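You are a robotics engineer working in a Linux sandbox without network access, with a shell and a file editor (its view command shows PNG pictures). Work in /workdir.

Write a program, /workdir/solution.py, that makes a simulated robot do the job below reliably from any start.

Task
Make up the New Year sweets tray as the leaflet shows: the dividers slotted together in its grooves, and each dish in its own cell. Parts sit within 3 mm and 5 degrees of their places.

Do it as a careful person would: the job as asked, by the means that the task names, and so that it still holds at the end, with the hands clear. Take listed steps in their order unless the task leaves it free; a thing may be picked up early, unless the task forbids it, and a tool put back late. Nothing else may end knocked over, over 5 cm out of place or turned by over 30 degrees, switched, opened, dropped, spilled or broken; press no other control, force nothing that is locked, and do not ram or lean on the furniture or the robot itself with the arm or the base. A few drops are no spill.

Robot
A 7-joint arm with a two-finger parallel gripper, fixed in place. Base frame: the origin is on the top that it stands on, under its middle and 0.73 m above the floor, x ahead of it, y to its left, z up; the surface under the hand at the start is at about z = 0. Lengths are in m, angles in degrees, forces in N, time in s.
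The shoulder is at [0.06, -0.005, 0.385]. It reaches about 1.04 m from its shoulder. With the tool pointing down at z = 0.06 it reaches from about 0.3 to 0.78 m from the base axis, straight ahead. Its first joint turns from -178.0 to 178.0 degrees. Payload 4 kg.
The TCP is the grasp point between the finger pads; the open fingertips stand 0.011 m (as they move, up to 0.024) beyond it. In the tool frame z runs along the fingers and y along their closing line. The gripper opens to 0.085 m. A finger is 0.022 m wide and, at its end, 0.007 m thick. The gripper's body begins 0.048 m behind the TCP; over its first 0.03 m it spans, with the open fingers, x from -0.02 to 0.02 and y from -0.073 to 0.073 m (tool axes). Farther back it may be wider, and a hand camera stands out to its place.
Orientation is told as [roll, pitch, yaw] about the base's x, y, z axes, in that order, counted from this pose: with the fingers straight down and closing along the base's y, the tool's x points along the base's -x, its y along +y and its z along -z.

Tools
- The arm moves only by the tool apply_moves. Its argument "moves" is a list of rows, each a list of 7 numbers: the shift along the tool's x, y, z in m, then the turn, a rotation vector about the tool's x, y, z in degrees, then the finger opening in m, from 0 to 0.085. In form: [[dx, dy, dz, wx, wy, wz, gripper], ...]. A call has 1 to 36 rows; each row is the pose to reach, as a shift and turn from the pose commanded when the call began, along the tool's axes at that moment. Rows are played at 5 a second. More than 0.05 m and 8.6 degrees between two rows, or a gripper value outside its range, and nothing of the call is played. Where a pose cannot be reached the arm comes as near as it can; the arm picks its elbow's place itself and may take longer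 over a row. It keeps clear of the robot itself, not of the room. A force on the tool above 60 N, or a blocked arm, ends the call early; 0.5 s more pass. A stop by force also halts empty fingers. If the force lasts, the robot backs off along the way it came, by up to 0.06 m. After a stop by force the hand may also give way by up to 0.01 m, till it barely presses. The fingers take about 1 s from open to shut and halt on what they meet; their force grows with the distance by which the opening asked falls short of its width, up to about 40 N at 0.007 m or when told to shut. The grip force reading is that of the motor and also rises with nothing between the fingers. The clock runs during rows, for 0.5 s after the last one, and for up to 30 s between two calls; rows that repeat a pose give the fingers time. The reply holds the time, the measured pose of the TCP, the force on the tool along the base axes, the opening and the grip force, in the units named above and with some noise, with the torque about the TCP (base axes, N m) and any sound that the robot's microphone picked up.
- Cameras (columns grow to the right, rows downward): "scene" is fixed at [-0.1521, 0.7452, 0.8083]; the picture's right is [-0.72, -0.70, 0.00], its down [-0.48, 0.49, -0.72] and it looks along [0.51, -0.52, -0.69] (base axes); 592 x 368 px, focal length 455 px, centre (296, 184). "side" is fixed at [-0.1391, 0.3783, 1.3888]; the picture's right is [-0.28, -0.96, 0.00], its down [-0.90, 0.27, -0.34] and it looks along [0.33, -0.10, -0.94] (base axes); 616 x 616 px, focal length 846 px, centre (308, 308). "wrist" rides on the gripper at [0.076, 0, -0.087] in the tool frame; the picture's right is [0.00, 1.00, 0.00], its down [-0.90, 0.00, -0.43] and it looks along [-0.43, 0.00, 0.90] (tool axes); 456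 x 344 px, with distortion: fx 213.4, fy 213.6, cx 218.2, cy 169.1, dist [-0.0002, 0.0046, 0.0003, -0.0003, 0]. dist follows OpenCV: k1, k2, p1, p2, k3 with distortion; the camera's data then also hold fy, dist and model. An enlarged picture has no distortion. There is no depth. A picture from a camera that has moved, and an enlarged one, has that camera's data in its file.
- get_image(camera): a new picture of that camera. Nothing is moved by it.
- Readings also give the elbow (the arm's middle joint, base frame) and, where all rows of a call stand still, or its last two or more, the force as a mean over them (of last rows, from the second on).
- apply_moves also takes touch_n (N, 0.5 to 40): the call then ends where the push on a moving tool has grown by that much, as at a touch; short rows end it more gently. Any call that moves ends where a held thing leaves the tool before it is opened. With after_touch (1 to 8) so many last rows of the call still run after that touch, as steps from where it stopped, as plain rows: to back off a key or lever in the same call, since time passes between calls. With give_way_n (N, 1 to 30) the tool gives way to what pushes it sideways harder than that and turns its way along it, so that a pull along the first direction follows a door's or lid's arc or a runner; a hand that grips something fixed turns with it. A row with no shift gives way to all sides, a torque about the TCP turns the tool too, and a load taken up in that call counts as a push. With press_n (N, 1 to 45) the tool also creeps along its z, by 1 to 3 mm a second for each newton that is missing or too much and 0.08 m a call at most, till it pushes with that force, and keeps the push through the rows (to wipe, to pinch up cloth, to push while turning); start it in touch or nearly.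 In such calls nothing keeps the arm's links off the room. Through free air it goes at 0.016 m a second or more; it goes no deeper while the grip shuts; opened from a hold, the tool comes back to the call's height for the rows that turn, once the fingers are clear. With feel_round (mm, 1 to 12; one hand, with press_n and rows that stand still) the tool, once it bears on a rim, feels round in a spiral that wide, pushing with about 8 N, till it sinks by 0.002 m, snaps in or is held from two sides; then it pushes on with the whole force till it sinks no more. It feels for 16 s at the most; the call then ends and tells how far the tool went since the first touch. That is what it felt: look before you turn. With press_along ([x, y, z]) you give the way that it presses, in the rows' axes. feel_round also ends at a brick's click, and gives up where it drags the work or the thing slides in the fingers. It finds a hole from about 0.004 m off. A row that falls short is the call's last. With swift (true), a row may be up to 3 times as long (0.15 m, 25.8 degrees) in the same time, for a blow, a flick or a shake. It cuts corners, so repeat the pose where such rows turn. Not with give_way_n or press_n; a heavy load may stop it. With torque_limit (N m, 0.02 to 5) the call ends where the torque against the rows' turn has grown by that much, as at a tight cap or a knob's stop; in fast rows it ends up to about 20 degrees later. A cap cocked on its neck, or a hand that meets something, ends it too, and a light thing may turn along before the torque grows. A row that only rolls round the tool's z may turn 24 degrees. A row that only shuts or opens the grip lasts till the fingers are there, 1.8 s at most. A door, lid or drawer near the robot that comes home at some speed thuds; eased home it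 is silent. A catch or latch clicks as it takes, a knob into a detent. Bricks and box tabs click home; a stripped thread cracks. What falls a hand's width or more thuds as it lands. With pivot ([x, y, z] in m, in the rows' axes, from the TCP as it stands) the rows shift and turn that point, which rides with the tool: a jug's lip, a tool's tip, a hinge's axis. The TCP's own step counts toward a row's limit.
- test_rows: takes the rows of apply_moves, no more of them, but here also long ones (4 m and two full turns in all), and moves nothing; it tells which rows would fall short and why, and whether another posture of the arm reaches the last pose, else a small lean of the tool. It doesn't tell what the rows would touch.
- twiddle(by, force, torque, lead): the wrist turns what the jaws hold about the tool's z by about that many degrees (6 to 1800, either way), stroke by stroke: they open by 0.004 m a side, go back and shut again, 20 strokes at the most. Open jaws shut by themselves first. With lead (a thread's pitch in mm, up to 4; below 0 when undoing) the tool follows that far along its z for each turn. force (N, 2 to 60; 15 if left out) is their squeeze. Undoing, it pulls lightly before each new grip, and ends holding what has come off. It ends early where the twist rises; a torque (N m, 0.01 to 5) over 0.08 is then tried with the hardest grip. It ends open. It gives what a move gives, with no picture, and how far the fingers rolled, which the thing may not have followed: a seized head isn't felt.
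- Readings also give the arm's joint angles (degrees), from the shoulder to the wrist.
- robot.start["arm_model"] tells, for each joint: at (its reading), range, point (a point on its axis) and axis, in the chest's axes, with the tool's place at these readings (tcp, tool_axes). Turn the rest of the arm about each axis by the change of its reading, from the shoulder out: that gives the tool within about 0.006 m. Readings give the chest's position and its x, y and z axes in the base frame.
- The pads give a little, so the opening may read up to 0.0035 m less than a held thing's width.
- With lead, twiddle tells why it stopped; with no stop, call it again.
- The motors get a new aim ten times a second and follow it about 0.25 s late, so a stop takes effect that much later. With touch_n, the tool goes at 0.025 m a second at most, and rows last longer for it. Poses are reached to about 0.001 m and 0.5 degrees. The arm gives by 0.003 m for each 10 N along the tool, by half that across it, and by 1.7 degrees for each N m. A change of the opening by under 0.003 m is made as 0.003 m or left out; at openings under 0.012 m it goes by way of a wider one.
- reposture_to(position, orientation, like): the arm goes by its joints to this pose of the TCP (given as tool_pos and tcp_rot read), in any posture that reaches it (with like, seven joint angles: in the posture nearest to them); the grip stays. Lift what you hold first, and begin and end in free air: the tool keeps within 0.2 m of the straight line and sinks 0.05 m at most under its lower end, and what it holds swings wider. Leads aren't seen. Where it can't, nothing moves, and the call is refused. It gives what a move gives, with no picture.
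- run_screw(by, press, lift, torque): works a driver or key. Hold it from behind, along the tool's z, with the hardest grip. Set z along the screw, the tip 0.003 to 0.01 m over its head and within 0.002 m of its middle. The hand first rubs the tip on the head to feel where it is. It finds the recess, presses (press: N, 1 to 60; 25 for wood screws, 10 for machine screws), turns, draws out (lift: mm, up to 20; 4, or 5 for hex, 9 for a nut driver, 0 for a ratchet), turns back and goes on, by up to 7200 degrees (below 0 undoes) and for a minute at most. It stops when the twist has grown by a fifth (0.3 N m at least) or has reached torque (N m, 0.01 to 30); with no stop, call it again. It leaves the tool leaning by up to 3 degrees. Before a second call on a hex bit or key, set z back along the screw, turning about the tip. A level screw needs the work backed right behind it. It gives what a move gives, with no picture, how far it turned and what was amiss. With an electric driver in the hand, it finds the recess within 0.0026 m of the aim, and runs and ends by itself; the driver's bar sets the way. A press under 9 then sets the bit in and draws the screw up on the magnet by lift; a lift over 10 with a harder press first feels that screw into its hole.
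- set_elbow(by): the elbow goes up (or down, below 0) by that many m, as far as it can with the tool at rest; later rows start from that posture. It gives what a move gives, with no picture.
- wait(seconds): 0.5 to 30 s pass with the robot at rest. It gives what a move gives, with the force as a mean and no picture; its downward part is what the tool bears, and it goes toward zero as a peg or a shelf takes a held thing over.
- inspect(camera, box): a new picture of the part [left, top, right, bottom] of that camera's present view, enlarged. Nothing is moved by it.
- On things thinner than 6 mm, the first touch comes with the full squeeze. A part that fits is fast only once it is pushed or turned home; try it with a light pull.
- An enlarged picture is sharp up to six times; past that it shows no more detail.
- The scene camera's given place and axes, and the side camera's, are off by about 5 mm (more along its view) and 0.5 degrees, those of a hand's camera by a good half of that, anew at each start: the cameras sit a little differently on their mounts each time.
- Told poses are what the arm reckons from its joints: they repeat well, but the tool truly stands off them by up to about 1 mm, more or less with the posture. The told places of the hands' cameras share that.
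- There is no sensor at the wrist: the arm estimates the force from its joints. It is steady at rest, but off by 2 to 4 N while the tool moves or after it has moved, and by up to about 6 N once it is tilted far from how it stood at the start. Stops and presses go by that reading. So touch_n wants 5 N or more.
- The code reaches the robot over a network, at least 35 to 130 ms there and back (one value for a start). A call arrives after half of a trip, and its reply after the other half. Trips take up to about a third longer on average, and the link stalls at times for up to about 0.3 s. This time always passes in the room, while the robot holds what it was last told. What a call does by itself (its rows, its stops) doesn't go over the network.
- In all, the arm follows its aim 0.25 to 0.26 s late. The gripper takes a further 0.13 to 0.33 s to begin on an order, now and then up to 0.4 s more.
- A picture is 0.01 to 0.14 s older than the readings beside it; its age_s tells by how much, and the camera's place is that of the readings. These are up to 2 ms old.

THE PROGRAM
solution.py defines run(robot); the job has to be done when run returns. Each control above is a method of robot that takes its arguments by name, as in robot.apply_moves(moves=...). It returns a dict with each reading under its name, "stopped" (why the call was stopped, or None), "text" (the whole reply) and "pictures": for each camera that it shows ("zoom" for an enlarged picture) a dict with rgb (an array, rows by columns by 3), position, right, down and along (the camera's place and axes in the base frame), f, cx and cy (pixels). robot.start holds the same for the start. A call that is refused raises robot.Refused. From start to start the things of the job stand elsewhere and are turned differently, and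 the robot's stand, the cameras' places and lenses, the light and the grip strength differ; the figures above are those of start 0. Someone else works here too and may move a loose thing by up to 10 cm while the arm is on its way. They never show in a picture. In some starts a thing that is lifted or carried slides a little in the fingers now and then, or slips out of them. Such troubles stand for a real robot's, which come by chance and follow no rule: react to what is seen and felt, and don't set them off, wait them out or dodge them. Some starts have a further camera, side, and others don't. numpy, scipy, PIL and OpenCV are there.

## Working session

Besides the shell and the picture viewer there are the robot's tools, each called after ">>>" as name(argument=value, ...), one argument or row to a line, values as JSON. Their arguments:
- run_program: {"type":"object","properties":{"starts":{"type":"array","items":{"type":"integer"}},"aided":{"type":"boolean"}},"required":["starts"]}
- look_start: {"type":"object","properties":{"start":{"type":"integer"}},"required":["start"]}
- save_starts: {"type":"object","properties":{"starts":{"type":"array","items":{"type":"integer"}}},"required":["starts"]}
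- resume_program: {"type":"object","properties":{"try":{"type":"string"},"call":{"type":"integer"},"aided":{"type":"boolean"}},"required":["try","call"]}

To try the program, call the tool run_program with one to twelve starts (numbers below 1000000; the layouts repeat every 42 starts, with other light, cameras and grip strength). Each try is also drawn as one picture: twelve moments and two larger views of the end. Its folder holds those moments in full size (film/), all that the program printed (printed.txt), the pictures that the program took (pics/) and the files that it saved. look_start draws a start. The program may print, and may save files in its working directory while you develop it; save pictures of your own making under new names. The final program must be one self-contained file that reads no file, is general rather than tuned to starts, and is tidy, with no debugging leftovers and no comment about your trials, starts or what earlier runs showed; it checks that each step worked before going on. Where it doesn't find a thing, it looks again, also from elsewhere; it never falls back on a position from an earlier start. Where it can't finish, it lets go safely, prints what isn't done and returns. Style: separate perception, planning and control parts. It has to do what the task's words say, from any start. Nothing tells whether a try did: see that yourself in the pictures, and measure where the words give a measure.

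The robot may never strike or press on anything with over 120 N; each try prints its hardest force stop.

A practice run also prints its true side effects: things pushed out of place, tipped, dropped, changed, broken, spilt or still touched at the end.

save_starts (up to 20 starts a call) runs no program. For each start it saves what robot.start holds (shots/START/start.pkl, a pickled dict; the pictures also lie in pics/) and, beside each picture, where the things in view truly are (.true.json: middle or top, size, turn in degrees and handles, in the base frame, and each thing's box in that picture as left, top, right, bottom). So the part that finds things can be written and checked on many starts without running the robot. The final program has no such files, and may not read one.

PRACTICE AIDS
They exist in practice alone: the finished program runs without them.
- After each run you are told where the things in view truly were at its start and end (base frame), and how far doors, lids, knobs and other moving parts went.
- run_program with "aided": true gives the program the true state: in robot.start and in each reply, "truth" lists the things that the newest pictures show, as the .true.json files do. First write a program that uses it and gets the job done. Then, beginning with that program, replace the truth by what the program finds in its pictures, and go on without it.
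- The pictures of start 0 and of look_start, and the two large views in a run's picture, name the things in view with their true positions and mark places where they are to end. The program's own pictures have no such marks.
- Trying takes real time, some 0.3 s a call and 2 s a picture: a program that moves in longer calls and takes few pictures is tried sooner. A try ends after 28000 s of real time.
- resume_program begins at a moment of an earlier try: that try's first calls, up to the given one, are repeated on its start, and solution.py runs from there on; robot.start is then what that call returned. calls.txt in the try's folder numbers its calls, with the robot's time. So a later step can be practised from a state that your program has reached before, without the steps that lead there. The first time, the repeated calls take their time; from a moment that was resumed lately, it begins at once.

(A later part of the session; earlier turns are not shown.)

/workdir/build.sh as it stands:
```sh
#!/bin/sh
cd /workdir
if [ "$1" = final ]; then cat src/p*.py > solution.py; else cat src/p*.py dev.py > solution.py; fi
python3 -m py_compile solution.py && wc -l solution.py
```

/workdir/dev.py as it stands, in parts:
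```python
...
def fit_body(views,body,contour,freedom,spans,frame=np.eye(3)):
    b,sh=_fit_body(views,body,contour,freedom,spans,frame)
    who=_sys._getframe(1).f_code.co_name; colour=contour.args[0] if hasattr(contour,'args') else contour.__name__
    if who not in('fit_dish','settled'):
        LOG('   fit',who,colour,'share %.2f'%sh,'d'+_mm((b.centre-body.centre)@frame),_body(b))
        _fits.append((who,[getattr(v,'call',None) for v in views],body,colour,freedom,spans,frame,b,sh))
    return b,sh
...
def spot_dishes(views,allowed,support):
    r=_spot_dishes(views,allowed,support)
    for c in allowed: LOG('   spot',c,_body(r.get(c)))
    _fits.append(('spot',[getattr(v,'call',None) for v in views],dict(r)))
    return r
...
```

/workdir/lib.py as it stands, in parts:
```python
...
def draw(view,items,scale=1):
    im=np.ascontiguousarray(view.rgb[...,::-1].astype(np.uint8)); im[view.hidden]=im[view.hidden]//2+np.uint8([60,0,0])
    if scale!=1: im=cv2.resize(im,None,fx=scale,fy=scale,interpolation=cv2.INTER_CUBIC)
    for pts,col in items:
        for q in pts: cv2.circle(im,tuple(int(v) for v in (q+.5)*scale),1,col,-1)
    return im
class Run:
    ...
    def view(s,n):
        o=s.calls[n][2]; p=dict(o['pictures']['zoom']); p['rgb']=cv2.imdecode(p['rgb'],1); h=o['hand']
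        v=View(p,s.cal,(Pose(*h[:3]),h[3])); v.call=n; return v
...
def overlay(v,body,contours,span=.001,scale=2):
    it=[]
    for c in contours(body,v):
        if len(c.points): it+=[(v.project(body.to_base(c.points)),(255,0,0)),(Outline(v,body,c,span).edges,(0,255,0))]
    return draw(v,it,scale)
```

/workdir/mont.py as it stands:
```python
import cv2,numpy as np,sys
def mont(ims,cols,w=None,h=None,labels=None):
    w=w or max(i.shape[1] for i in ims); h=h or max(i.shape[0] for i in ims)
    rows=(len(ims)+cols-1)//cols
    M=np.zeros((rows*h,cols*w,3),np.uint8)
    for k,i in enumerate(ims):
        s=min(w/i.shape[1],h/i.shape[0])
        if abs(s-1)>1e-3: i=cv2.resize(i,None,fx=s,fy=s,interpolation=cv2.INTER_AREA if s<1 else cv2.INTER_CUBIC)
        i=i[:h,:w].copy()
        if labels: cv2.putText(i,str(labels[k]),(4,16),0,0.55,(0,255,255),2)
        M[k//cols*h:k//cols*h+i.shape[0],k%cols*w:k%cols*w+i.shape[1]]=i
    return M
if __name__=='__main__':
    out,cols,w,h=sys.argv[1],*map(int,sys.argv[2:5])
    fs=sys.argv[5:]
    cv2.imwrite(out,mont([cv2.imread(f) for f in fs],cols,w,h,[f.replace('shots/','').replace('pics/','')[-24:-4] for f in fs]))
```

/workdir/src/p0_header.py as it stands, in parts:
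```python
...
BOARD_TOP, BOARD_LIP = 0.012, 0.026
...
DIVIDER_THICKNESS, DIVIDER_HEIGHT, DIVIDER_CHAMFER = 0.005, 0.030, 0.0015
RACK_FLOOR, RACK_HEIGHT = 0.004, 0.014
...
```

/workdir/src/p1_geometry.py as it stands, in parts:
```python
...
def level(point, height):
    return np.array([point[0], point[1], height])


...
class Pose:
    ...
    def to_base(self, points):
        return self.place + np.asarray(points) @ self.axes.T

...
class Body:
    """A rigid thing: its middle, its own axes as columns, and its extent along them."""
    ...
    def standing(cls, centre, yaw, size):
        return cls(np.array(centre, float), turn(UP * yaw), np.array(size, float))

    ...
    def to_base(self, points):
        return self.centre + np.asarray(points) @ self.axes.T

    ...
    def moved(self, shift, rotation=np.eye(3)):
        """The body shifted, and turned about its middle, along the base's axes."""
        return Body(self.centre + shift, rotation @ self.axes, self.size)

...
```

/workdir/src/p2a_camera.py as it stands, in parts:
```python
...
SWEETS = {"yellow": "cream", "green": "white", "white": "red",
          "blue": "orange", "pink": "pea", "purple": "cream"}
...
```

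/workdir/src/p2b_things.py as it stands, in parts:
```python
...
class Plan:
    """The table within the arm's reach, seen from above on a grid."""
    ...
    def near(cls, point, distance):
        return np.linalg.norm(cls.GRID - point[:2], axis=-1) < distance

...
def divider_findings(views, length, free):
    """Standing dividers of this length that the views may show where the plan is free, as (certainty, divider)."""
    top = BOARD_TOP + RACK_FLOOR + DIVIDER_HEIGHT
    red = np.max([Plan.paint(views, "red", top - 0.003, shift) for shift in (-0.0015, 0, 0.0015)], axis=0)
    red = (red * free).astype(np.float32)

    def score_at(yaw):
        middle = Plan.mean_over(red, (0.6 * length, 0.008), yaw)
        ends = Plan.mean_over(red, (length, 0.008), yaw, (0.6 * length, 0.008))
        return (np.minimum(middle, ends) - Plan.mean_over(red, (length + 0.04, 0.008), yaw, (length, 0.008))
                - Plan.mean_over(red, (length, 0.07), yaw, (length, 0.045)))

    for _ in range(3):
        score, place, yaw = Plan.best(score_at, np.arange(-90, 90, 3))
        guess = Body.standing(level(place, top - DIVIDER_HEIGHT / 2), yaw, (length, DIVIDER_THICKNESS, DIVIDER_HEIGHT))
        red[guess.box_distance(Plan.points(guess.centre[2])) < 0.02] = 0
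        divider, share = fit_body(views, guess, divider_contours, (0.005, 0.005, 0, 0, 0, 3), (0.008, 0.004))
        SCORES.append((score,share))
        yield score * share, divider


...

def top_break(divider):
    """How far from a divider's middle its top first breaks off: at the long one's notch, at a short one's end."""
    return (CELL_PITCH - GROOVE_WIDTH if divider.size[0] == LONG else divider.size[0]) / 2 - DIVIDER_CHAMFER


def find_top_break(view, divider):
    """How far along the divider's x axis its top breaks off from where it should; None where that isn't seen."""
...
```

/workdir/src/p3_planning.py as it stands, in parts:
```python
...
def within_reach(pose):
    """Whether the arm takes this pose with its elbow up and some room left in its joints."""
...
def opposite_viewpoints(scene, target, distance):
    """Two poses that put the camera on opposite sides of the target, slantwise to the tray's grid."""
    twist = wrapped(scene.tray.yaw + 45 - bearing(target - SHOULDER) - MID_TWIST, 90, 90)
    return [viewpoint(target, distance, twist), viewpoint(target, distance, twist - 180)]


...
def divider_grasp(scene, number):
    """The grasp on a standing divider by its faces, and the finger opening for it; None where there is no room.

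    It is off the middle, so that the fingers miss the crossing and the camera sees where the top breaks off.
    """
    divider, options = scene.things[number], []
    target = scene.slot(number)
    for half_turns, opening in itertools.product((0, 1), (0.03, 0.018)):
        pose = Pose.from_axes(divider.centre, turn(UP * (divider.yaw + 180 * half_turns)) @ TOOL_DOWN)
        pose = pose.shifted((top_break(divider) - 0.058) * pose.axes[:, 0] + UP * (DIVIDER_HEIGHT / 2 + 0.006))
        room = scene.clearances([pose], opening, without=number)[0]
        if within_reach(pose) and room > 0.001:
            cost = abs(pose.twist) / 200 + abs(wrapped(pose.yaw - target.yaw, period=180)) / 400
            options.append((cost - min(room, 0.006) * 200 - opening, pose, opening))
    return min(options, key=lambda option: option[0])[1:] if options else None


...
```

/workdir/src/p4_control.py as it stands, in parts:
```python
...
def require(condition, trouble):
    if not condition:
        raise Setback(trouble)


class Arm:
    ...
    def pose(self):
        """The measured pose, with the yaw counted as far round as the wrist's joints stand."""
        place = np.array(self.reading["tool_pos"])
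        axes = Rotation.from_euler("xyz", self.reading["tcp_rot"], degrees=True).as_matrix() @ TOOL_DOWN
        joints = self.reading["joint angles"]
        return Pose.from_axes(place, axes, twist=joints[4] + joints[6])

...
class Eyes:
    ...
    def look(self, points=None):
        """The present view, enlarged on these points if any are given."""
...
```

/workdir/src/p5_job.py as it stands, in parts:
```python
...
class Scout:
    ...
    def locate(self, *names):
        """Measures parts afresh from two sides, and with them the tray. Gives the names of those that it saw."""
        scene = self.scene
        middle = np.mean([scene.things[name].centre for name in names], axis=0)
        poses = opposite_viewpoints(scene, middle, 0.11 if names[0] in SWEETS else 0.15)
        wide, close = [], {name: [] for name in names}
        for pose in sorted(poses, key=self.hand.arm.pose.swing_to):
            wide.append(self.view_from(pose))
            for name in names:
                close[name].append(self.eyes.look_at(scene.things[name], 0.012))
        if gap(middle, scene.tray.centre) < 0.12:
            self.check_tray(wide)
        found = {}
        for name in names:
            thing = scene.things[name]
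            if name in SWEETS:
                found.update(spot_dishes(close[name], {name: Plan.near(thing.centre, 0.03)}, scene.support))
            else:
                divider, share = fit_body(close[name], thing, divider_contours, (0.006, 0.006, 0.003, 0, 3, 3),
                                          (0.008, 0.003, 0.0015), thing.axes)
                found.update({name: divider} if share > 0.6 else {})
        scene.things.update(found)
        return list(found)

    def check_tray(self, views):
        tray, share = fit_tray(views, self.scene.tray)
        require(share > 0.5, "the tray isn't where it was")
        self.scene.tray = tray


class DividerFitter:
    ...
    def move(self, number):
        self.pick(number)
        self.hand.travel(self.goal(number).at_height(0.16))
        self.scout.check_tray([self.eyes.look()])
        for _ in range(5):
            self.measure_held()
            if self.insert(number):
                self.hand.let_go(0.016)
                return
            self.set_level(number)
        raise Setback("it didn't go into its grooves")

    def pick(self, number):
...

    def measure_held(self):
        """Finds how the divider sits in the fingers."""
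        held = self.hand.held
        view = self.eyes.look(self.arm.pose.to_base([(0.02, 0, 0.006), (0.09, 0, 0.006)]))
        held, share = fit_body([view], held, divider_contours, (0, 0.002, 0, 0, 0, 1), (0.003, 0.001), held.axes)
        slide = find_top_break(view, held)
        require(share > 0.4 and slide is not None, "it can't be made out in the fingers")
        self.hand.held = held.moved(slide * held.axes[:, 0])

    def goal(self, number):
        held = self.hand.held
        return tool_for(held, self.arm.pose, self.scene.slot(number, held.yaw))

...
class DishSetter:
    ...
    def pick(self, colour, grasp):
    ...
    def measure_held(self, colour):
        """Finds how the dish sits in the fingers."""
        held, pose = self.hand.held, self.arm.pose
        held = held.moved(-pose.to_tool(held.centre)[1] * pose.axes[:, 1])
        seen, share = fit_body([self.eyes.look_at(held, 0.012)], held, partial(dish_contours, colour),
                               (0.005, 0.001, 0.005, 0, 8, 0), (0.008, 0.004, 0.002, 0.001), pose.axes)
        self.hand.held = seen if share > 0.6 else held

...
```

```bash
cd /workdir && python3 - <<'EOF'
p='src/p2b_things.py'; s=open(p).read()
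s=s.replace("        SCORES.append((score,share))\n","")
s=s.replace('''def top_break(divider):''','''def fit_divider(views, divider):
    """A standing divider as close views show it, set square in its rack where it all but is so; else None."""
    divider, share = fit_body(views, divider, divider_contours, (0.006, 0.006, 0.003, 0, 3, 3),
                              (0.008, 0.003, 0.0015), divider.axes)
    racked = BOARD_TOP + RACK_FLOOR + DIVIDER_HEIGHT / 2
    if divider.tilt < 2 and abs(divider.centre[2] - racked) < 0.003:
        divider = Body.standing(level(divider.centre, racked), divider.yaw, divider.size)
    return divider if share > 0.6 else None


def top_break(divider):''')
open(p,'w').write(s)
p='src/p5_job.py'; s=open(p).read()
a=s.index('        found = {}\n'); b=s.index('    def check_tray')
s=s[:a]+'''        found = {}
        for name in names:
            thing = scene.things[name]
            if name in SWEETS:
                found.update(spot_dishes(close[name], {name: Plan.near(thing.centre, 0.03)}, scene.support))
            elif divider := fit_divider(close[name], thing):
                found[name] = divider
        scene.things.update(found)
        return list(found)

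'''+s[b:]
s=s.replace("poses = opposite_viewpoints(scene, middle, 0.11 if names[0] in SWEETS else 0.15)","poses = opposite_viewpoints(scene, middle, 0.08 + 0.6 * max(scene.things[name].size[0] for name in names))")
a=s.index('    def measure_held(self):'); b=s.index('    def goal(')
s=s[:a]+'''    def look_along(self):
        return self.eyes.look(self.arm.pose.to_base([(0.02, 0, 0.006), (0.09, 0, 0.006)]))

    def measure_across(self):
        """Finds the line on which the pads hold the divider, while the pale board is behind it."""
        held = self.hand.held
        self.hand.held, share = fit_body([self.look_along()], held, divider_contours, (0, 0.002, 0, 0, 0, 1),
                                         (0.003, 0.001), held.axes)
        require(share > 0.4, "it can't be made out in the fingers")

    def measure_along(self):
        """Finds how far the divider has slid in the fingers."""
        held = self.hand.held
        slide = find_top_break(self.look_along(), held)
        require(slide is not None, "it can't be made out in the fingers")
        self.hand.held = held.moved(slide * held.axes[:, 0])

'''+s[b:]
s=s.replace('''        self.pick(number)
''','''        self.pick(number)
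        self.measure_across()
''').replace("            self.measure_held()\n","            self.measure_along()\n")
open(p,'w').write(s)
p='src/p3_planning.py'; s=open(p).read()
s=s.replace("within_reach(pose) and room > 0.001:","within_reach(pose) and room > 0:")
open(p,'w').write(s)
EOF
./build.sh
```

```text
1599 solution.py
```

>>> run_program(
  starts=[0,1,2,5,6,7,8,9,10,11,12,13],
  aided=true,
)

```text
start 0: the program ran to its end; ended at 395 s after 221 calls; force stops 0; side effects: none; picture: runs/018_start0/film.png
truly, at the start (base frame, m): long divider middle [0.44, 0.145, 0.031], turned -90.0 degrees; short divider middle [0.37, -0.075, 0.031], turned 0.0 degrees; short divider middle [0.37, -0.135, 0.031], turned 0.0 degrees; yellow sweets dish middle [0.399, 0.599, 0.027], turned -175.0 degrees; green sweets dish middle [0.356, -0.19, 0.034], turned -56.0 degrees; white sweets dish middle [0.304, 0.368, 0.034], turned -36.0 degrees; blue sweets dish middle [0.306, 0.463, 0.034], turned 161.0 degrees; pink sweets dish middle [0.435, 0.362, 0.034], turned 143.0 degrees; purple sweets dish middle [0.315, 0.563, 0.034], turned -163.0 degrees; sweets tray leaflet middle [0.594, 0.142, 0.133], turned -90.0 degrees; lacquer sweets tray middle [0.313, 0.145, 0.033], turned -90.0 degrees; sweets board middle [0.325, 0.145, 0.013], turned -90.0 degrees
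truly, at the end (base frame, m): long divider middle [0.44, 0.144, 0.031], turned -90.0 degrees; short divider middle [0.37, -0.075, 0.031], turned 0.0 degrees; short divider middle [0.37, -0.135, 0.031], turned 0.0 degrees; yellow sweets dish middle [0.399, 0.599, 0.027], turned -174.0 degrees; green sweets dish middle [0.356, -0.19, 0.034], turned -56.0 degrees; white sweets dish middle [0.304, 0.368, 0.034], turned -36.0 degrees; blue sweets dish middle [0.306, 0.463, 0.034], turned 161.0 degrees; pink sweets dish middle [0.435, 0.362, 0.034], turned 143.0 degrees; purple sweets dish middle [0.315, 0.563, 0.034], turned -163.0 degrees; lacquer sweets tray middle [0.328, 0.153, 0.033], turned -97.0 degrees; sweets board middle [0.325, 0.145, 0.013], turned -90.0 degrees; sweets tray leaflet middle [0.594, 0.142, 0.133], turned -90.0 degrees
Not done: 0 isn't in its place

start 1: the program ran to its end; ended at 425 s after 237 calls; force stops 0; side effects: none; picture: runs/018_start1/film.png
truly, at the start (base frame, m): long divider middle [0.44, 0.245, 0.031], turned -90.0 degrees; short divider middle [0.37, 0.025, 0.031], turned 0.0 degrees; short divider middle [0.37, -0.035, 0.031], turned 0.0 degrees; yellow sweets dish middle [0.314, 0.658, 0.034], turned 40.0 degrees; green sweets dish middle [0.346, -0.093, 0.034], turned -95.0 degrees; white sweets dish middle [0.34, 0.44, 0.034], turned -90.0 degrees; blue sweets dish middle [0.429, 0.65, 0.034], turned -167.0 degrees; pink sweets dish middle [0.43, 0.44, 0.034], turned -90.0 degrees; purple sweets dish middle [0.34, 0.53, 0.034], turned -90.0 degrees; sweets tray leaflet middle [0.591, 0.254, 0.133], turned -90.0 degrees
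truly, at the end (base frame, m): long divider middle [0.441, 0.242, 0.031], turned -90.0 degrees; short divider middle [0.37, 0.025, 0.031], turned 0.0 degrees; short divider middle [0.37, -0.035, 0.031], turned 0.0 degrees; yellow sweets dish middle [0.314, 0.658, 0.034], turned 40.0 degrees; green sweets dish middle [0.346, -0.093, 0.034], turned -95.0 degrees; white sweets dish middle [0.34, 0.44, 0.034], turned -90.0 degrees; blue sweets dish middle [0.429, 0.65, 0.034], turned -167.0 degrees; pink sweets dish middle [0.43, 0.44, 0.034], turned -90.0 degrees; purple sweets dish middle [0.34, 0.53, 0.034], turned -90.0 degrees; sweets board middle [0.325, 0.245, 0.013], turned -90.0 degrees; lacquer sweets tray middle [0.313, 0.245, 0.033], turned -90.0 degrees; sweets tray leaflet middle [0.591, 0.254, 0.133], turned -90.0 degrees
truly, parts that move: herb spinner crank turns from 0 (shut) to 360 (open) degrees: -0 at the start, -0 to -0 on the way, -0 at the end
Not done: 0 isn't in its place

start 2: the program ran to its end; ended at 712 s after 423 calls; force stops 0; side effects: none; picture: runs/018_start2/film.png
truly, at the start (base frame, m): long divider middle [0.44, 0.295, 0.031], turned -90.0 degrees; short divider middle [0.37, 0.075, 0.031], turned 0.0 degrees; short divider middle [0.37, 0.015, 0.031], turned 0.0 degrees; yellow sweets dish middle [0.411, 0.78, 0.027], turned -1.0 degrees; green sweets dish middle [0.421, -0.075, 0.034], turned -156.0 degrees; white sweets dish middle [0.34, 0.49, 0.034], turned -90.0 degrees; blue sweets dish middle [0.321, 0.581, 0.034], turned -68.0 degrees; pink sweets dish middle [0.42, 0.482, 0.034], turned -155.0 degrees; purple sweets dish middle [0.311, 0.67, 0.034], turned 57.0 degrees; sweets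 tray leaflet middle [0.59, 0.295, 0.133], turned -90.0 degrees; lacquer sweets tray middle [0.313, 0.295, 0.033], turned -90.0 degrees; sweets board middle [0.325, 0.295, 0.013], turned -90.0 degrees
truly, at the end (base frame, m): long divider middle [0.313, 0.295, 0.039], turned -90.0 degrees; short divider middle [0.314, 0.332, 0.039], turned 0.0 degrees; short divider middle [0.314, 0.257, 0.039], turned 0.0 degrees; yellow sweets dish middle [0.352, 0.37, 0.046], turned -82.0 degrees; green sweets dish middle [0.351, 0.295, 0.046], turned -111.0 degrees; white sweets dish middle [0.351, 0.22, 0.046], turned -90.0 degrees; blue sweets dish middle [0.277, 0.37, 0.046], turned -82.0 degrees; pink sweets dish middle [0.276, 0.296, 0.046], turned -155.0 degrees; purple sweets dish middle [0.277, 0.219, 0.046], turned 42.0 degrees; lacquer sweets tray middle [0.313, 0.295, 0.033], turned -90.0 degrees; sweets board middle [0.325, 0.295, 0.013], turned -90.0 degrees; sweets tray leaflet middle [0.59, 0.295, 0.133], turned -90.0 degrees

start 5: the program ran to its end; ended at 618 s after 364 calls; force stops 0; side effects: none; picture: runs/018_start5/film.png
truly, at the start (base frame, m): long divider middle [0.44, 0.145, 0.031], turned -90.0 degrees; short divider middle [0.37, -0.075, 0.031], turned 0.0 degrees; short divider middle [0.37, -0.135, 0.031], turned 0.0 degrees; yellow sweets dish middle [0.449, 0.517, 0.034], turned 25.0 degrees; green sweets dish middle [0.319, -0.195, 0.034], turned -167.0 degrees; white sweets dish middle [0.304, 0.333, 0.034], turned -153.0 degrees; blue sweets dish middle [0.35, 0.456, 0.034], turned 25.0 degrees; pink sweets dish middle [0.43, 0.34, 0.034], turned -90.0 degrees; purple sweets dish middle [0.34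, 0.627, 0.027], turned -2.0 degrees; sweets tray leaflet middle [0.59, 0.145, 0.133], turned -90.0 degrees; lacquer sweets tray middle [0.313, 0.145, 0.033], turned -90.0 degrees; sweets board middle [0.325, 0.145, 0.013], turned -90.0 degrees
truly, at the end (base frame, m): long divider middle [0.313, 0.145, 0.039], turned -90.0 degrees; short divider middle [0.314, 0.183, 0.039], turned 0.0 degrees; short divider middle [0.313, 0.108, 0.039], turned 0.0 degrees; yellow sweets dish middle [0.35, 0.221, 0.046], turned 25.0 degrees; green sweets dish middle [0.351, 0.145, 0.046], turned -168.0 degrees; white sweets dish middle [0.351, 0.07, 0.046], turned -152.0 degrees; blue sweets dish middle [0.274, 0.22, 0.046], turned 25.0 degrees; pink sweets dish middle [0.276, 0.145, 0.046], turned -89.0 degrees; purple sweets dish middle [0.277, 0.071, 0.046], turned -66.0 degrees; lacquer sweets tray middle [0.313, 0.145, 0.033], turned -90.0 degrees; sweets board middle [0.325, 0.145, 0.013], turned -90.0 degrees; sweets tray leaflet middle [0.59, 0.145, 0.133], turned -90.0 degrees
truly, parts that move: herb spinner crank turns from 0 (shut) to 360 (open) degrees: -0 at the start, -0 to -0 on the way, -0 at the end; spinner basket turns from 0 (shut) to 360 (open) degrees: -0 at the start, -0 to -0 on the way, -0 at the end

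start 6: the program ran to its end; ended at 687 s after 409 calls; force stops 0; side effects: none; picture: runs/018_start6/film.png
truly, at the start (base frame, m): long divider middle [0.44, 0.345, 0.031], turned -90.0 degrees; short divider middle [0.37, 0.125, 0.031], turned 0.0 degrees; short divider middle [0.37, 0.065, 0.031], turned 0.0 degrees; yellow sweets dish middle [0.309, 0.76, 0.034], turned -29.0 degrees; green sweets dish middle [0.45, -0.021, 0.034], turned -69.0 degrees; white sweets dish middle [0.355, 0.517, 0.034], turned 85.0 degrees; blue sweets dish middle [0.448, 0.771, 0.034], turned 51.0 degrees; pink sweets dish middle [0.43, 0.54, 0.034], turned -90.0 degrees; purple sweets dish middle [0.411, 0.626, 0.034], turned -121.0 degrees; sweets tray leaflet middle [0.59, 0.345, 0.133], turned -90.0 degrees
truly, at the end (base frame, m): long divider middle [0.313, 0.345, 0.039], turned -90.0 degrees; short divider middle [0.314, 0.382, 0.039], turned 0.0 degrees; short divider middle [0.313, 0.307, 0.039], turned 0.0 degrees; yellow sweets dish middle [0.351, 0.419, 0.046], turned -57.0 degrees; green sweets dish middle [0.351, 0.344, 0.046], turned -41.0 degrees; white sweets dish middle [0.35, 0.27, 0.046], turned 71.0 degrees; blue sweets dish middle [0.275, 0.419, 0.046], turned 35.0 degrees; pink sweets dish middle [0.276, 0.345, 0.046], turned -90.0 degrees; purple sweets dish middle [0.276, 0.27, 0.046], turned -136.0 degrees; lacquer sweets tray middle [0.313, 0.345, 0.033], turned -90.0 degrees; sweets board middle [0.325, 0.345, 0.013], turned -90.0 degrees; sweets tray leaflet middle [0.59, 0.345, 0.133], turned -90.0 degrees

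start 7: the program ran to its end; ended at 584 s after 348 calls; force stops 0; side effects: none; picture: runs/018_start7/film.png
truly, at the start (base frame, m): long divider middle [0.44, 0.195, 0.031], turned -90.0 degrees; short divider middle [0.37, -0.025, 0.031], turned 0.0 degrees; short divider middle [0.37, -0.085, 0.031], turned 0.0 degrees; yellow sweets dish middle [0.422, 0.464, 0.034], turned -104.0 degrees; green sweets dish middle [0.437, -0.161, 0.034], turned -76.0 degrees; white sweets dish middle [0.326, 0.406, 0.034], turned 96.0 degrees; blue sweets dish middle [0.418, 0.617, 0.034], turned 2.0 degrees; pink sweets dish middle [0.43, 0.39, 0.034], turned -90.0 degrees; purple sweets dish middle [0.326, 0.594, 0.034], turned -115.0 degrees; lacquer sweets tray middle [0.313, 0.195, 0.033], turned -90.0 degrees; sweets board middle [0.325, 0.195, 0.013], turned -90.0 degrees
truly, at the end (base frame, m): long divider middle [0.314, 0.194, 0.039], turned -90.0 degrees; short divider middle [0.314, 0.232, 0.039], turned 0.0 degrees; short divider middle [0.314, 0.157, 0.039], turned 0.0 degrees; yellow sweets dish middle [0.35, 0.27, 0.046], turned -103.0 degrees; green sweets dish middle [0.351, 0.194, 0.046], turned -15.0 degrees; white sweets dish middle [0.351, 0.12, 0.046], turned 96.0 degrees; blue sweets dish middle [0.275, 0.269, 0.046], turned -13.0 degrees; pink sweets dish middle [0.277, 0.194, 0.046], turned -90.0 degrees; purple sweets dish middle [0.277, 0.119, 0.046], turned -130.0 degrees; lacquer sweets tray middle [0.313, 0.195, 0.033], turned -90.0 degrees; sweets board middle [0.325, 0.195, 0.013], turned -90.0 degrees; sweets tray leaflet middle [0.59, 0.195, 0.133], turned -90.0 degrees
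truly, parts that move: herb spinner crank turns from 0 (shut) to 360 (open) degrees: -0 at the start, -0 to -0 on the way, -0 at the end

start 8: the program ran to its end; ended at 502 s after 305 calls; force stops 0; side effects: none; picture: runs/018_start8/film.png
truly, at the start (base frame, m): long divider middle [0.44, 0.245, 0.031], turned -90.0 degrees; short divider middle [0.37, 0.025, 0.031], turned 0.0 degrees; short divider middle [0.37, -0.035, 0.031], turned 0.0 degrees; yellow sweets dish middle [0.43, 0.53, 0.034], turned -90.0 degrees; green sweets dish middle [0.416, -0.207, 0.028], turned -73.0 degrees; white sweets dish middle [0.34, 0.44, 0.034], turned -90.0 degrees; blue sweets dish middle [0.377, 0.673, 0.034], turned -147.0 degrees; pink sweets dish middle [0.43, 0.44, 0.034], turned -90.0 degrees; purple sweets dish middle [0.34, 0.53, 0.034], turned -90.0 degrees; sweets tray leaflet middle [0.59, 0.245, 0.133], turned -90.0 degrees; lacquer sweets tray middle [0.313, 0.245, 0.033], turned -90.0 degrees; sweets board middle [0.325, 0.245, 0.013], turned -90.0 degrees
truly, at the end (base frame, m): long divider middle [0.313, 0.245, 0.039], turned -90.0 degrees; short divider middle [0.314, 0.282, 0.039], turned 0.0 degrees; short divider middle [0.313, 0.207, 0.039], turned 0.0 degrees; yellow sweets dish middle [0.351, 0.32, 0.046], turned -92.0 degrees; green sweets dish middle [0.35, 0.245, 0.046], turned -33.0 degrees; white sweets dish middle [0.351, 0.17, 0.046], turned -85.0 degrees; blue sweets dish middle [0.274, 0.32, 0.046], turned -163.0 degrees; pink sweets dish middle [0.276, 0.245, 0.046], turned -90.0 degrees; purple sweets dish middle [0.276, 0.17, 0.046], turned -104.0 degrees; lacquer sweets tray middle [0.313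, 0.245, 0.033], turned -90.0 degrees; sweets board middle [0.325, 0.245, 0.013], turned -90.0 degrees; sweets tray leaflet middle [0.59, 0.245, 0.133], turned -90.0 degrees
truly, parts that move: herb spinner crank turns from 0 (shut) to 360 (open) degrees: -0 at the start, -0 to -0 on the way, -0 at the end

start 9: the program ran to its end; ended at 466 s after 284 calls; force stops 0; side effects: none; picture: runs/018_start9/film.png
truly, at the start (base frame, m): long divider middle [0.44, 0.245, 0.031], turned -90.0 degrees; short divider middle [0.37, 0.025, 0.031], turned 0.0 degrees; short divider middle [0.37, -0.035, 0.031], turned 0.0 degrees; yellow sweets dish middle [0.45, 0.624, 0.034], turned -60.0 degrees; green sweets dish middle [0.413, -0.141, 0.034], turned -32.0 degrees; white sweets dish middle [0.306, 0.449, 0.034], turned -95.0 degrees; blue sweets dish middle [0.334, 0.674, 0.034], turned 180.0 degrees; pink sweets dish middle [0.418, 0.429, 0.034], turned -132.0 degrees; purple sweets dish middle [0.34, 0.53, 0.034], turned -90.0 degrees; sweets tray leaflet middle [0.59, 0.245, 0.133], turned -90.0 degrees; lacquer sweets tray middle [0.313, 0.245, 0.033], turned -90.0 degrees; sweets board middle [0.325, 0.245, 0.013], turned -90.0 degrees
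truly, at the end (base frame, m): long divider middle [0.313, 0.245, 0.039], turned -90.0 degrees; short divider middle [0.313, 0.207, 0.039], turned 0.0 degrees; short divider middle [0.314, 0.282, 0.039], turned 0.0 degrees; yellow sweets dish middle [0.351, 0.32, 0.046], turned -59.0 degrees; green sweets dish middle [0.35, 0.245, 0.046], turned 29.0 degrees; white sweets dish middle [0.35, 0.17, 0.046], turned -110.0 degrees; blue sweets dish middle [0.276, 0.32, 0.046], turned 165.0 degrees; pink sweets dish middle [0.276, 0.245, 0.046], turned -133.0 degrees; purple sweets dish middle [0.276, 0.17, 0.046], turned -105.0 degrees; lacquer sweets tray middle [0.313, 0.245, 0.033], turned -90.0 degrees; sweets board middle [0.325, 0.245, 0.013], turned -90.0 degrees; sweets tray leaflet middle [0.59, 0.245, 0.133], turned -90.0 degrees

start 10: the program ran to its end; ended at 540 s after 320 calls; force stops 0; side effects: none; picture: runs/018_start10/film.png
truly, at the start (base frame, m): long divider middle [0.44, 0.245, 0.031], turned -90.0 degrees; short divider middle [0.37, 0.025, 0.031], turned 0.0 degrees; short divider middle [0.37, -0.035, 0.031], turned 0.0 degrees; yellow sweets dish middle [0.43, 0.53, 0.034], turned -90.0 degrees; green sweets dish middle [0.44, -0.157, 0.034], turned -174.0 degrees; white sweets dish middle [0.34, 0.44, 0.034], turned -90.0 degrees; blue sweets dish middle [0.361, 0.626, 0.034], turned -82.0 degrees; pink sweets dish middle [0.43, 0.44, 0.034], turned -90.0 degrees; purple sweets dish middle [0.34, 0.53, 0.034], turned -90.0 degrees; lacquer sweets tray middle [0.313, 0.245, 0.033], turned -90.0 degrees; sweets board middle [0.325, 0.245, 0.013], turned -90.0 degrees; sweets tray leaflet middle [0.59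, 0.245, 0.133], turned -90.0 degrees
truly, at the end (base frame, m): long divider middle [0.388, 0.241, 0.057], turned -91.0 degrees; short divider middle [0.298, 0.215, 0.027], turned 89.0 degrees; short divider middle [0.365, 0.019, 0.029], turned -1.0 degrees; yellow sweets dish middle [0.43, 0.53, 0.034], turned -90.0 degrees; green sweets dish middle [0.44, -0.157, 0.034], turned -174.0 degrees; white sweets dish middle [0.34, 0.44, 0.034], turned -90.0 degrees; blue sweets dish middle [0.361, 0.626, 0.034], turned -82.0 degrees; pink sweets dish middle [0.43, 0.44, 0.034], turned -90.0 degrees; purple sweets dish middle [0.34, 0.53, 0.034], turned -90.0 degrees; lacquer sweets tray middle [0.313, 0.245, 0.033], turned -90.0 degrees; sweets board middle [0.325, 0.245, 0.013], turned -90.0 degrees; sweets tray leaflet middle [0.59, 0.245, 0.133], turned -90.0 degrees
truly, parts that move: herb spinner crank turns from 0 (shut) to 360 (open) degrees: -0 at the start, -0 to -0 on the way, -0 at the end
Not done: it slipped out of the fingers

start 11: the program ran to its end; ended at 514 s after 274 calls; force stops 0; side effects: none; picture: runs/018_start11/film.png
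truly, at the start (base frame, m): long divider middle [0.44, 0.195, 0.031], turned -90.0 degrees; short divider middle [0.37, -0.025, 0.031], turned 0.0 degrees; short divider middle [0.37, -0.085, 0.031], turned 0.0 degrees; yellow sweets dish middle [0.448, 0.469, 0.034], turned -90.0 degrees; green sweets dish middle [0.382, -0.211, 0.034], turned 71.0 degrees; white sweets dish middle [0.319, 0.409, 0.034], turned 1.0 degrees; blue sweets dish middle [0.413, 0.645, 0.028], turned -85.0 degrees; pink sweets dish middle [0.42, 0.374, 0.034], turned -77.0 degrees; purple sweets dish middle [0.315, 0.555, 0.034], turned 84.0 degrees; lacquer sweets tray middle [0.313, 0.195, 0.033], turned -90.0 degrees; sweets board middle [0.325, 0.195, 0.013], turned -90.0 degrees; sweets tray leaflet middle [0.59, 0.195, 0.133], turned -90.0 degrees
truly, at the end (base frame, m): long divider middle [0.313, 0.195, 0.039], turned -90.0 degrees; short divider middle [0.313, 0.232, 0.039], turned 0.0 degrees; short divider middle [0.313, 0.157, 0.039], turned 0.0 degrees; yellow sweets dish middle [0.35, 0.27, 0.046], turned -90.0 degrees; green sweets dish middle [0.35, 0.194, 0.046], turned 71.0 degrees; white sweets dish middle [0.35, 0.119, 0.046], turned 0.0 degrees; blue sweets dish middle [0.216, 0.409, 0.034], turned -145.0 degrees; pink sweets dish middle [0.42, 0.374, 0.034], turned -77.0 degrees; purple sweets dish middle [0.315, 0.555, 0.034], turned 84.0 degrees; lacquer sweets tray middle [0.313, 0.195, 0.033], turned -90.0 degrees; sweets board middle [0.325, 0.195, 0.013], turned -90.0 degrees; sweets tray leaflet middle [0.59, 0.195, 0.133], turned -90.0 degrees
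Not done: blue isn't in its place

start 12: the program ran to its end; ended at 624 s after 381 calls; force stops 0; side effects: none; picture: runs/018_start12/film.png
truly, at the start (base frame, m): long divider middle [0.44, 0.295, 0.031], turned -90.0 degrees; short divider middle [0.37, 0.075, 0.031], turned 0.0 degrees; short divider middle [0.37, 0.015, 0.031], turned 0.0 degrees; yellow sweets dish middle [0.322, 0.672, 0.034], turned -112.0 degrees; green sweets dish middle [0.43, -0.06, 0.034], turned -76.0 degrees; white sweets dish middle [0.304, 0.477, 0.034], turned -167.0 degrees; blue sweets dish middle [0.431, 0.586, 0.034], turned -80.0 degrees; pink sweets dish middle [0.39, 0.489, 0.034], turned 156.0 degrees; purple sweets dish middle [0.441, 0.661, 0.034], turned -180.0 degrees; sweets tray leaflet middle [0.59, 0.295, 0.133], turned -90.0 degrees; lacquer sweets tray middle [0.313, 0.295, 0.033], turned -90.0 degrees; sweets board middle [0.325, 0.295, 0.013], turned -90.0 degrees
truly, at the end (base frame, m): long divider middle [0.313, 0.295, 0.039], turned -90.0 degrees; short divider middle [0.314, 0.332, 0.039], turned 0.0 degrees; short divider middle [0.314, 0.258, 0.039], turned 0.0 degrees; yellow sweets dish middle [0.351, 0.371, 0.046], turned -127.0 degrees; green sweets dish middle [0.351, 0.295, 0.046], turned -32.0 degrees; white sweets dish middle [0.352, 0.222, 0.046], turned 178.0 degrees; blue sweets dish middle [0.275, 0.371, 0.046], turned -80.0 degrees; pink sweets dish middle [0.276, 0.296, 0.046], turned 156.0 degrees; purple sweets dish middle [0.274, 0.219, 0.046], turned -120.0 degrees; lacquer sweets tray middle [0.313, 0.295, 0.033], turned -90.0 degrees; sweets board middle [0.325, 0.295, 0.013], turned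 -90.0 degrees; sweets tray leaflet middle [0.59, 0.295, 0.133], turned -90.0 degrees

start 13: the program ran to its end; ended at 766 s after 468 calls; force stops 0; side effects: none; picture: runs/018_start13/film.png
truly, at the start (base frame, m): long divider middle [0.44, 0.245, 0.031], turned -90.0 degrees; short divider middle [0.37, 0.025, 0.031], turned 0.0 degrees; short divider middle [0.37, -0.035, 0.031], turned 0.0 degrees; yellow sweets dish middle [0.398, 0.571, 0.034], turned -26.0 degrees; green sweets dish middle [0.313, -0.132, 0.034], turned -10.0 degrees; white sweets dish middle [0.34, 0.44, 0.034], turned -90.0 degrees; blue sweets dish middle [0.399, 0.695, 0.028], turned 149.0 degrees; pink sweets dish middle [0.43, 0.44, 0.034], turned -90.0 degrees; purple sweets dish middle [0.316, 0.542, 0.034], turned 176.0 degrees; lacquer sweets tray middle [0.313, 0.245, 0.033], turned -90.0 degrees
truly, at the end (base frame, m): long divider middle [0.318, 0.22, 0.039], turned -85.0 degrees; short divider middle [0.314, 0.257, 0.055], turned 6.0 degrees; short divider middle [0.363, -0.035, 0.031], turned 0.0 degrees; yellow sweets dish middle [0.398, 0.571, 0.034], turned -26.0 degrees; green sweets dish middle [0.313, -0.132, 0.034], turned -10.0 degrees; white sweets dish middle [0.34, 0.44, 0.034], turned -90.0 degrees; blue sweets dish middle [0.399, 0.696, 0.028], turned 148.0 degrees; pink sweets dish middle [0.43, 0.44, 0.034], turned -90.0 degrees; purple sweets dish middle [0.316, 0.542, 0.034], turned 176.0 degrees; lacquer sweets tray middle [0.318, 0.22, 0.033], turned -85.0 degrees; sweets board middle [0.325, 0.245, 0.013], turned -90.0 degrees; sweets tray leaflet middle [0.59, 0.245, 0.133], turned -90.0 degrees
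Not done: 1 isn't in its place
```

```bash
cd /workdir; cat > ev.py <<'EOF'
"""events in a run: setbacks, slips, real time"""
import sys,glob,re
for d in sorted(glob.glob(f'runs/{sys.argv[1]}*'),key=lambda d:int(d.split('start')[1])):
    L=open(d+'/log.txt').read().split('\n'); out=[]; cur=''; last=''
    for l in L:
        m=re.match(r'>> (\w+) ?(.*)',l)
        if m:
            if m[1]=='place': cur=m[2]
            if m[1] in('survey','set_level','put_back','stand_up','follow_tray'): out.append(f'{cur}:{m[1]}')
            last=m[1]
        if l.startswith('!!'): out.append(f'{cur}:{last}:"{l[11:40]}"')
        m=re.match(r'#(\d+) .*held thing left',l)
        if m: out.append(f'SLIP#{m[1]}')
        m=re.search(r'find_top_break.* (-?[\d.]+)$',l)
        if m and abs(float(m[1]))>1.6: out.append(f'tb{m[1]}')
        if 'Error' in l or 'REFUSED' in l: out.append(l[:80])
        if l.startswith('real'): out.append(l)
    o=[]
    for x in out:
        if o and o[-1][0]==x: o[-1][1]+=1
        else: o.append([x,1])
    print(d[5:],' '.join(x+(f'x{n}' if n>1 else '') for x,n in o[1:])[:int(sys.argv[2]) if len(sys.argv)>2 else 700])
EOF
python3 ev.py 018
```

```text
018_start0 0:set_levelx2 tb-4.90 0:set_levelx3 0:set_level:"it didn't go into its grooves" 0:put_back 0:check_tray:"the tray isn't where it was" 0:put_back 0:check_tray:"the tray isn't where it was" 0:put_back 0:check_tray:"the tray isn't where it was" 0:put_back 0:check_tray:"the tray isn't where it was" 0:put_back 0:check_tray:"the tray isn't where it was" 0:put_back 0:check_tray:"the tray isn't where it was" 0:put_back 0:check_tray:"the tray isn't where it was" 0:put_back 0:let_go:"0 isn't in its place" real 648 cpu 17
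018_start1 0:set_level 0:set_level:"it didn't meet the rim" 0:put_back 0:set_level 0:set_level:"it didn't meet the rim" 0:put_back 0:set_level 0:set_level:"it didn't meet the rim" 0:put_back 0:set_level 0:set_level:"it didn't meet the rim" 0:put_back 0:set_level 0:set_level:"it didn't meet the rim" 0:put_back 0:set_level 0:set_level:"it didn't meet the rim" 0:put_back 0:set_level 0:set_level:"it didn't meet the rim" 0:put_back 0:set_level 0:set_level:"it didn't meet the rim" 0:put_back 0:let_go:"0 isn't in its place" real 706 cpu 17
018_start2 tb3.70 1:set_levelx2 tb-2.20 1:set_level tb1.80 1:set_levelx2 1:set_level:"it didn't go into its grooves" 1:put_back tb-1.90 real 1005 cpu 32
018_start5 purple:pick:"it isn't where it was"x3 real 866 cpu 34
018_start6 tb6.20 1:set_level tb-1.90 1:set_level tb-2.70 1:set_level tb3.80 1:set_levelx2 1:set_level:"it didn't go into its grooves" 1:put_back green:pick:"it isn't where it was" green:survey real 943 cpu 34
018_start7 tb7.20 0:set_level 0:set_level:"it didn't meet the rim" 0:put_back tb10.00 0:set_level 0:set_level:"it didn't meet the rim" 0:put_back tb-10.90 real 850 cpu 27
018_start8 real 724 cpu 26
018_start9 real 692 cpu 27
018_start10 0:set_level 0:set_level:"it didn't meet the rim" 0:put_back SLIP#62 0:look_along:"it slipped out of the fingers" 0:survey tb-11.20 1:set_level tb-2.50 1:set_levelx3 tb-3.30 1:set_level 1:set_level:"it didn't go into its grooves" 1:put_back 1:set_level tb-6.10 1:set_levelx3 tb-6.80 1:set_level 1:set_level:"it didn't go into its grooves" 1:put_back tb-10.60 1:set_level tb-4.70 1:set_level 1:look_along:"it can't be made out in the f" 1:put_back 1:look_along:"it can't be made out in the f" 1:put_back tb-3.00 1:set_level 1:set_level:"it didn't meet the rim" 1:put_back SLIP#320 1:put_back:"it slipped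 out of the fingers" real 924 cpu 30
018_start11 SLIP#206 blue:take:"it slipped out of the fingers" blue:survey blue:locate:"the way was blocked"x4 blue:recover:"blue isn't in its place" real 714 cpu 30
018_start12 tb4.50 1:set_level tb-3.60 1:set_levelx4 1:set_level:"it didn't go into its grooves" 1:put_back real 935 cpu 28
018_start13 tb5.10 1:set_levelx5 1:set_level:"it didn't go into its grooves" 1:put_back tb5.30 1:set_levelx4 tb-2.90 1:set_level 1:set_level:"it didn't go into its grooves" 1:put_back tb5.00 1:set_levelx2 SLIP#216 1:set_level:"it slipped out of the fingers" 1:survey 1:set_level tb4.80 1:set_levelx4 1:set_level:"it didn't go into its grooves" 1:put_back tb-2.60 1:set_level tb5.50 1:set_level 1:set_level:"it didn't meet the rim" 1:put_back tb4.80 1:set_levelx5 1:set_level:"it didn't go into its grooves" 1:put_back 1:set_level tb4.00 1:set_level tb-2.70 1:set_level tb2.90 1:set_levelx2 1:set_level:"it didn't go into its grooves" 1:put_back 1:let_go:"1 isn't in its place" real 1395 cpu 28
```

```bash
cd /workdir && cat > lg.sh <<'EOF'
#!/bin/sh
# lg.sh RUN PATTERN N : N lines of the log from the first match
grep -v -E '^#[0-9]+ insp $|look_along' runs/$1/log.txt | grep -m1 -A$3 -E "$2" | sed -e 's/divider_contours/div/; s/tray_contours/tray/; s/stopped in row/row/; s/the commanded pose is now the measured one//' | cut -c1-${4:-170}
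EOF
chmod +x lg.sh; ./lg.sh 018_start1 '>> take 0' 30; echo; ./lg.sh 018_start6 '>> take 1' 24;  echo; ./lg.sh 018_start7 '>> take 0' 22
```

```text
>> take 0
#33 t80 n9T [441.4 220.9 52.0] [0.0,0.2,-90.4] F[1,1,-1] w30.4/0  
#34 t82 n3 [441.3 221.0 52.0] [-0.3,-0.2,-90.3] F[0,0,0] w4.7/36  long[441,245,31]y-90t1
#35 t84 n5 [441.1 220.7 102.1] [-0.2,-0.1,-90.4] F[0,0,-2] w4.7/36  long[441,245,81]y-90t1
>> measure_across
#36 insp  
   fit measure_across div share 0.92 d[-0.0 0.8 0.0] [441.9 245.5 81.1] y-90.62 t0.1@-135 err[0.9 0.5 0.1] true y-90 t1
#37 t86 n7 [313.7 220.1 159.9] [-0.2,-0.1,-90.4] F[1,0,-2] w4.7/36  long[313,244,139]y-90
#38 insp  
>> check_tray
   fit fit_tray tray share 0.99 d[-0.2 -5.4 0.0] [314.3 240.3 33.0] y-0.36 t0.0@0 err[1.3 -4.7 0.0] true y-90 t0
>> measure_along
#39 insp  
   find_top_break -1.00
>> insert 0
#40 t88 n5 [312.9 214.5 105.8] [-0.2,-0.1,-89.9] F[1,0,0] w4.7/36  long[312,238,85]y-90
#41 t89 n4T [313.2 214.8 93.0] [-0.2,-0.1,-89.9] F[0,0,1] w4.7/37  long[313,239,72]y-90
   misfit 0.87
#42 t90 n2 [313.0 214.6 105.6] [-0.2,-0.1,-89.9] F[-1,0,-1] w4.7/37  long[313,238,85]y-90
#43 t91 n4T [313.3 214.8 92.7] [-0.2,-0.2,-90.4] F[0,0,0] w4.7/37  long[313,238,72]y-90
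   misfit 0.59
#44 t92 n2 [313.5 214.7 105.7] [-0.2,-0.1,-90.4] F[0,1,-1] w4.7/37  long[313,238,85]y-90
#45 t94 n4T [313.6 214.2 92.6] [-0.3,-0.2,-90.0] F[0,1,0] w4.7/36  long[313,238,71]y-90t1
   misfit 0.35
#46 t96 n13T [314.0 214.9 77.3] [-0.3,-0.6,-90.1] F[0,1,1] w4.7/36 row 8: TOUCH long[314,238,54]y-90t8
>> set_level 0
#47 t98 n8 [301.7 213.9 120.2] [-0.3,0.0,-90.2] F[1,0,-1] w4.7/37  long[301,238,97]y-90t7
#48 t102 n16T [301.5 214.1 78.6] [-0.3,-0.1,-90.1] F[0,0,0] w4.7/37  long[301,238,56]y-90t8
!! SETBACK it didn't meet the rim
>> recover
>> put_back

>> take 1
#59 t116 n9T [385.9 124.6 52.6] [-0.2,-0.1,-179.7] F[-2,0,2] w29.6/0  
#60 t118 n3 [386.0 124.8 52.7] [0.2,0.2,-179.7] F[-1,2,1] w4.8/41  short[370,124,31]y0
#61 t119 n5 [386.1 124.3 102.4] [0.3,0.2,-179.6] F[-1,0,0] w4.8/42  short[370,124,81]y0 short[370,65,31]y0
>> measure_across
#62 insp  
   fit measure_across div share 0.90 d[0.0 -0.2 -0.0] [369.7 123.6 80.7] y0.44 t0.1@90 err[-0.3 -0.4 -0.3] true y0 t0
#63 t122 n11 [330.3 381.6 159.5] [0.2,0.1,-179.9] F[0,1,1] w4.8/41  short[315,381,138]y0
#64 insp  
>> check_tray
   fit fit_tray tray share 0.95 d[-0.6 0.1 0.0] [312.6 343.7 33.0] y0.22 t0.0@0 err[-0.4 -1.3 0.0] true y-90 t0
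>> measure_along
#65 insp  
   find_top_break 6.20
>> insert 1
#66 t124 n5 [323.5 381.3 106.7] [0.2,0.1,-179.8] F[0,0,1] w4.8/41  short[308,381,85]y0 short[370,65,31]y0
#67 t126 n4T [323.1 381.5 93.9] [0.2,0.1,-179.9] F[0,0,-1] w4.8/41  short[307,381,72]y0
   misfit 0.39
#68 t127 n13T [323.0 381.8 90.1] [0.2,0.1,-179.8] F[-1,2,2] w4.8/42 row 3: TOUCH short[307,381,69]y0 short[370,65,31]y0
>> set_level 1
#69 t129 n7 [322.7 394.2 120.6] [0.2,0.1,-179.8] F[-1,0,1] w4.8/42  short[307,394,99]y0
#70 t132 n15T [323.2 394.3 90.6] [0.1,0.1,-179.9] F[-1,0,1] w4.8/42 row 13: TOUCH short[307,394,69]y0 short[370,65,31]y0
#71 t133 n4 [322.0 393.1 115.4] [0.2,0.1,-179.8] F[1,0,-1] w4.8/42  short[306,393,94]y0
>> measure_along
#72 insp  

>> take 0
#31 t72 n8T [440.9 170.0 52.2] [-0.1,0.1,-89.5] F[2,1,-2] w30.4/0  
#32 t74 n3 [440.6 170.0 52.1] [-0.2,0.1,-89.6] F[0,0,-1] w5.2/36  long[440,195,31]y-90t1
#33 t75 n5 [441.0 170.4 101.6] [0.2,-0.2,-89.9] F[0,1,-1] w4.7/36  long[441,195,80]y-90
>> measure_across
#34 insp  
   fit measure_across div share 0.92 d[-0.0 0.4 -0.0] [441.9 195.7 80.4] y-89.61 t0.5@143 err[0.9 0.7 0.4] true y-90 t0
#35 t77 n7 [313.9 169.9 160.0] [-0.5,0.0,-90.0] F[1,2,0] w4.7/36  long[313,195,139]y-90t1
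#36 insp  
>> check_tray
   fit fit_tray tray share 0.99 d[-0.4 -0.0 0.0] [314.3 195.4 33.0] y0.30 t0.0@0 err[1.3 0.4 0.0] true y-90 t0
>> measure_along
#37 insp  
   find_top_break 7.20
>> insert 0
#38 t79 n5 [313.4 177.1 106.6] [-0.1,0.1,-90.0] F[1,0,-1] w4.7/35  long[313,202,85]y-90
#39 t81 n4T [313.3 177.5 92.8] [-0.1,0.1,-90.0] F[1,0,-2] w4.7/35  long[313,203,72]y-90
   misfit 0.29
#40 t83 n13T [313.5 178.3 71.6] [0.1,0.6,-90.0] F[2,1,-1] w4.7/35 row 10: TOUCH long[314,203,55]y-90t8
>> set_level 0
#41 t85 n8 [325.7 177.3 119.7] [-0.5,-0.4,-90.1] F[0,0,-1] w4.7/35  long[326,202,102]y-90t7
#42 t89 n15T [325.8 176.3 78.0] [-0.5,-0.4,-90.1] F[1,2,-1] w4.7/36  long[326,201,61]y-90t7
!! SETBACK it didn't meet the rim
```

```bash
cd /workdir && cat > t15.py <<'EOF'
exec(open('lib.py').read())
ims=[];lab=[]
for name,n in [('018_start6',65),('018_start7',37),('018_start12',None),('018_start13',None),('018_start2',None),('018_start10',None)]:
    R=Run(name)
    if n is None:
        L=open(R.dir+'/log.txt').read().split('\n')
        import re
        i=[i for i,l in enumerate(L) if 'find_top_break' in l and abs(float(l.split()[-1]))>3][0]; n=int(re.match(r'#(\d+)',L[i-1])[1])
    v=R.view(n); ims.append(draw(v,[])); lab.append(f'{name} {n}')
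R=Run('018_start1'); f=[f for f in R.fits if f[1]==[38]][0]; ims.append(overlay(R.view(38),f[7],tray_contours,scale=1)); lab.append('1')
R=Run('018_start0'); f=[f for f in R.fits if f[0]=='fit_tray'][:2]
for g in f: ims.append(overlay(R.view(g[1][0]),g[7],tray_contours,scale=1)); lab.append('0')
cv2.imwrite('v/a.png',mont(ims,3,560,422,lab))
EOF
python3 t15.py
```

```text
Traceback (most recent call last):
  File "/workdir/t15.py", line 8, in <module>
    i=[i for i,l in enumerate(L) if 'find_top_break' in l and abs(float(l.split()[-1]))>3][0]; n=int(re.match(r'#(\d+)',L[i-1])[1])
                                                                  ~~~~~^^^^^^^^^^^^^^^
ValueError: could not convert string to float: 'None'
```

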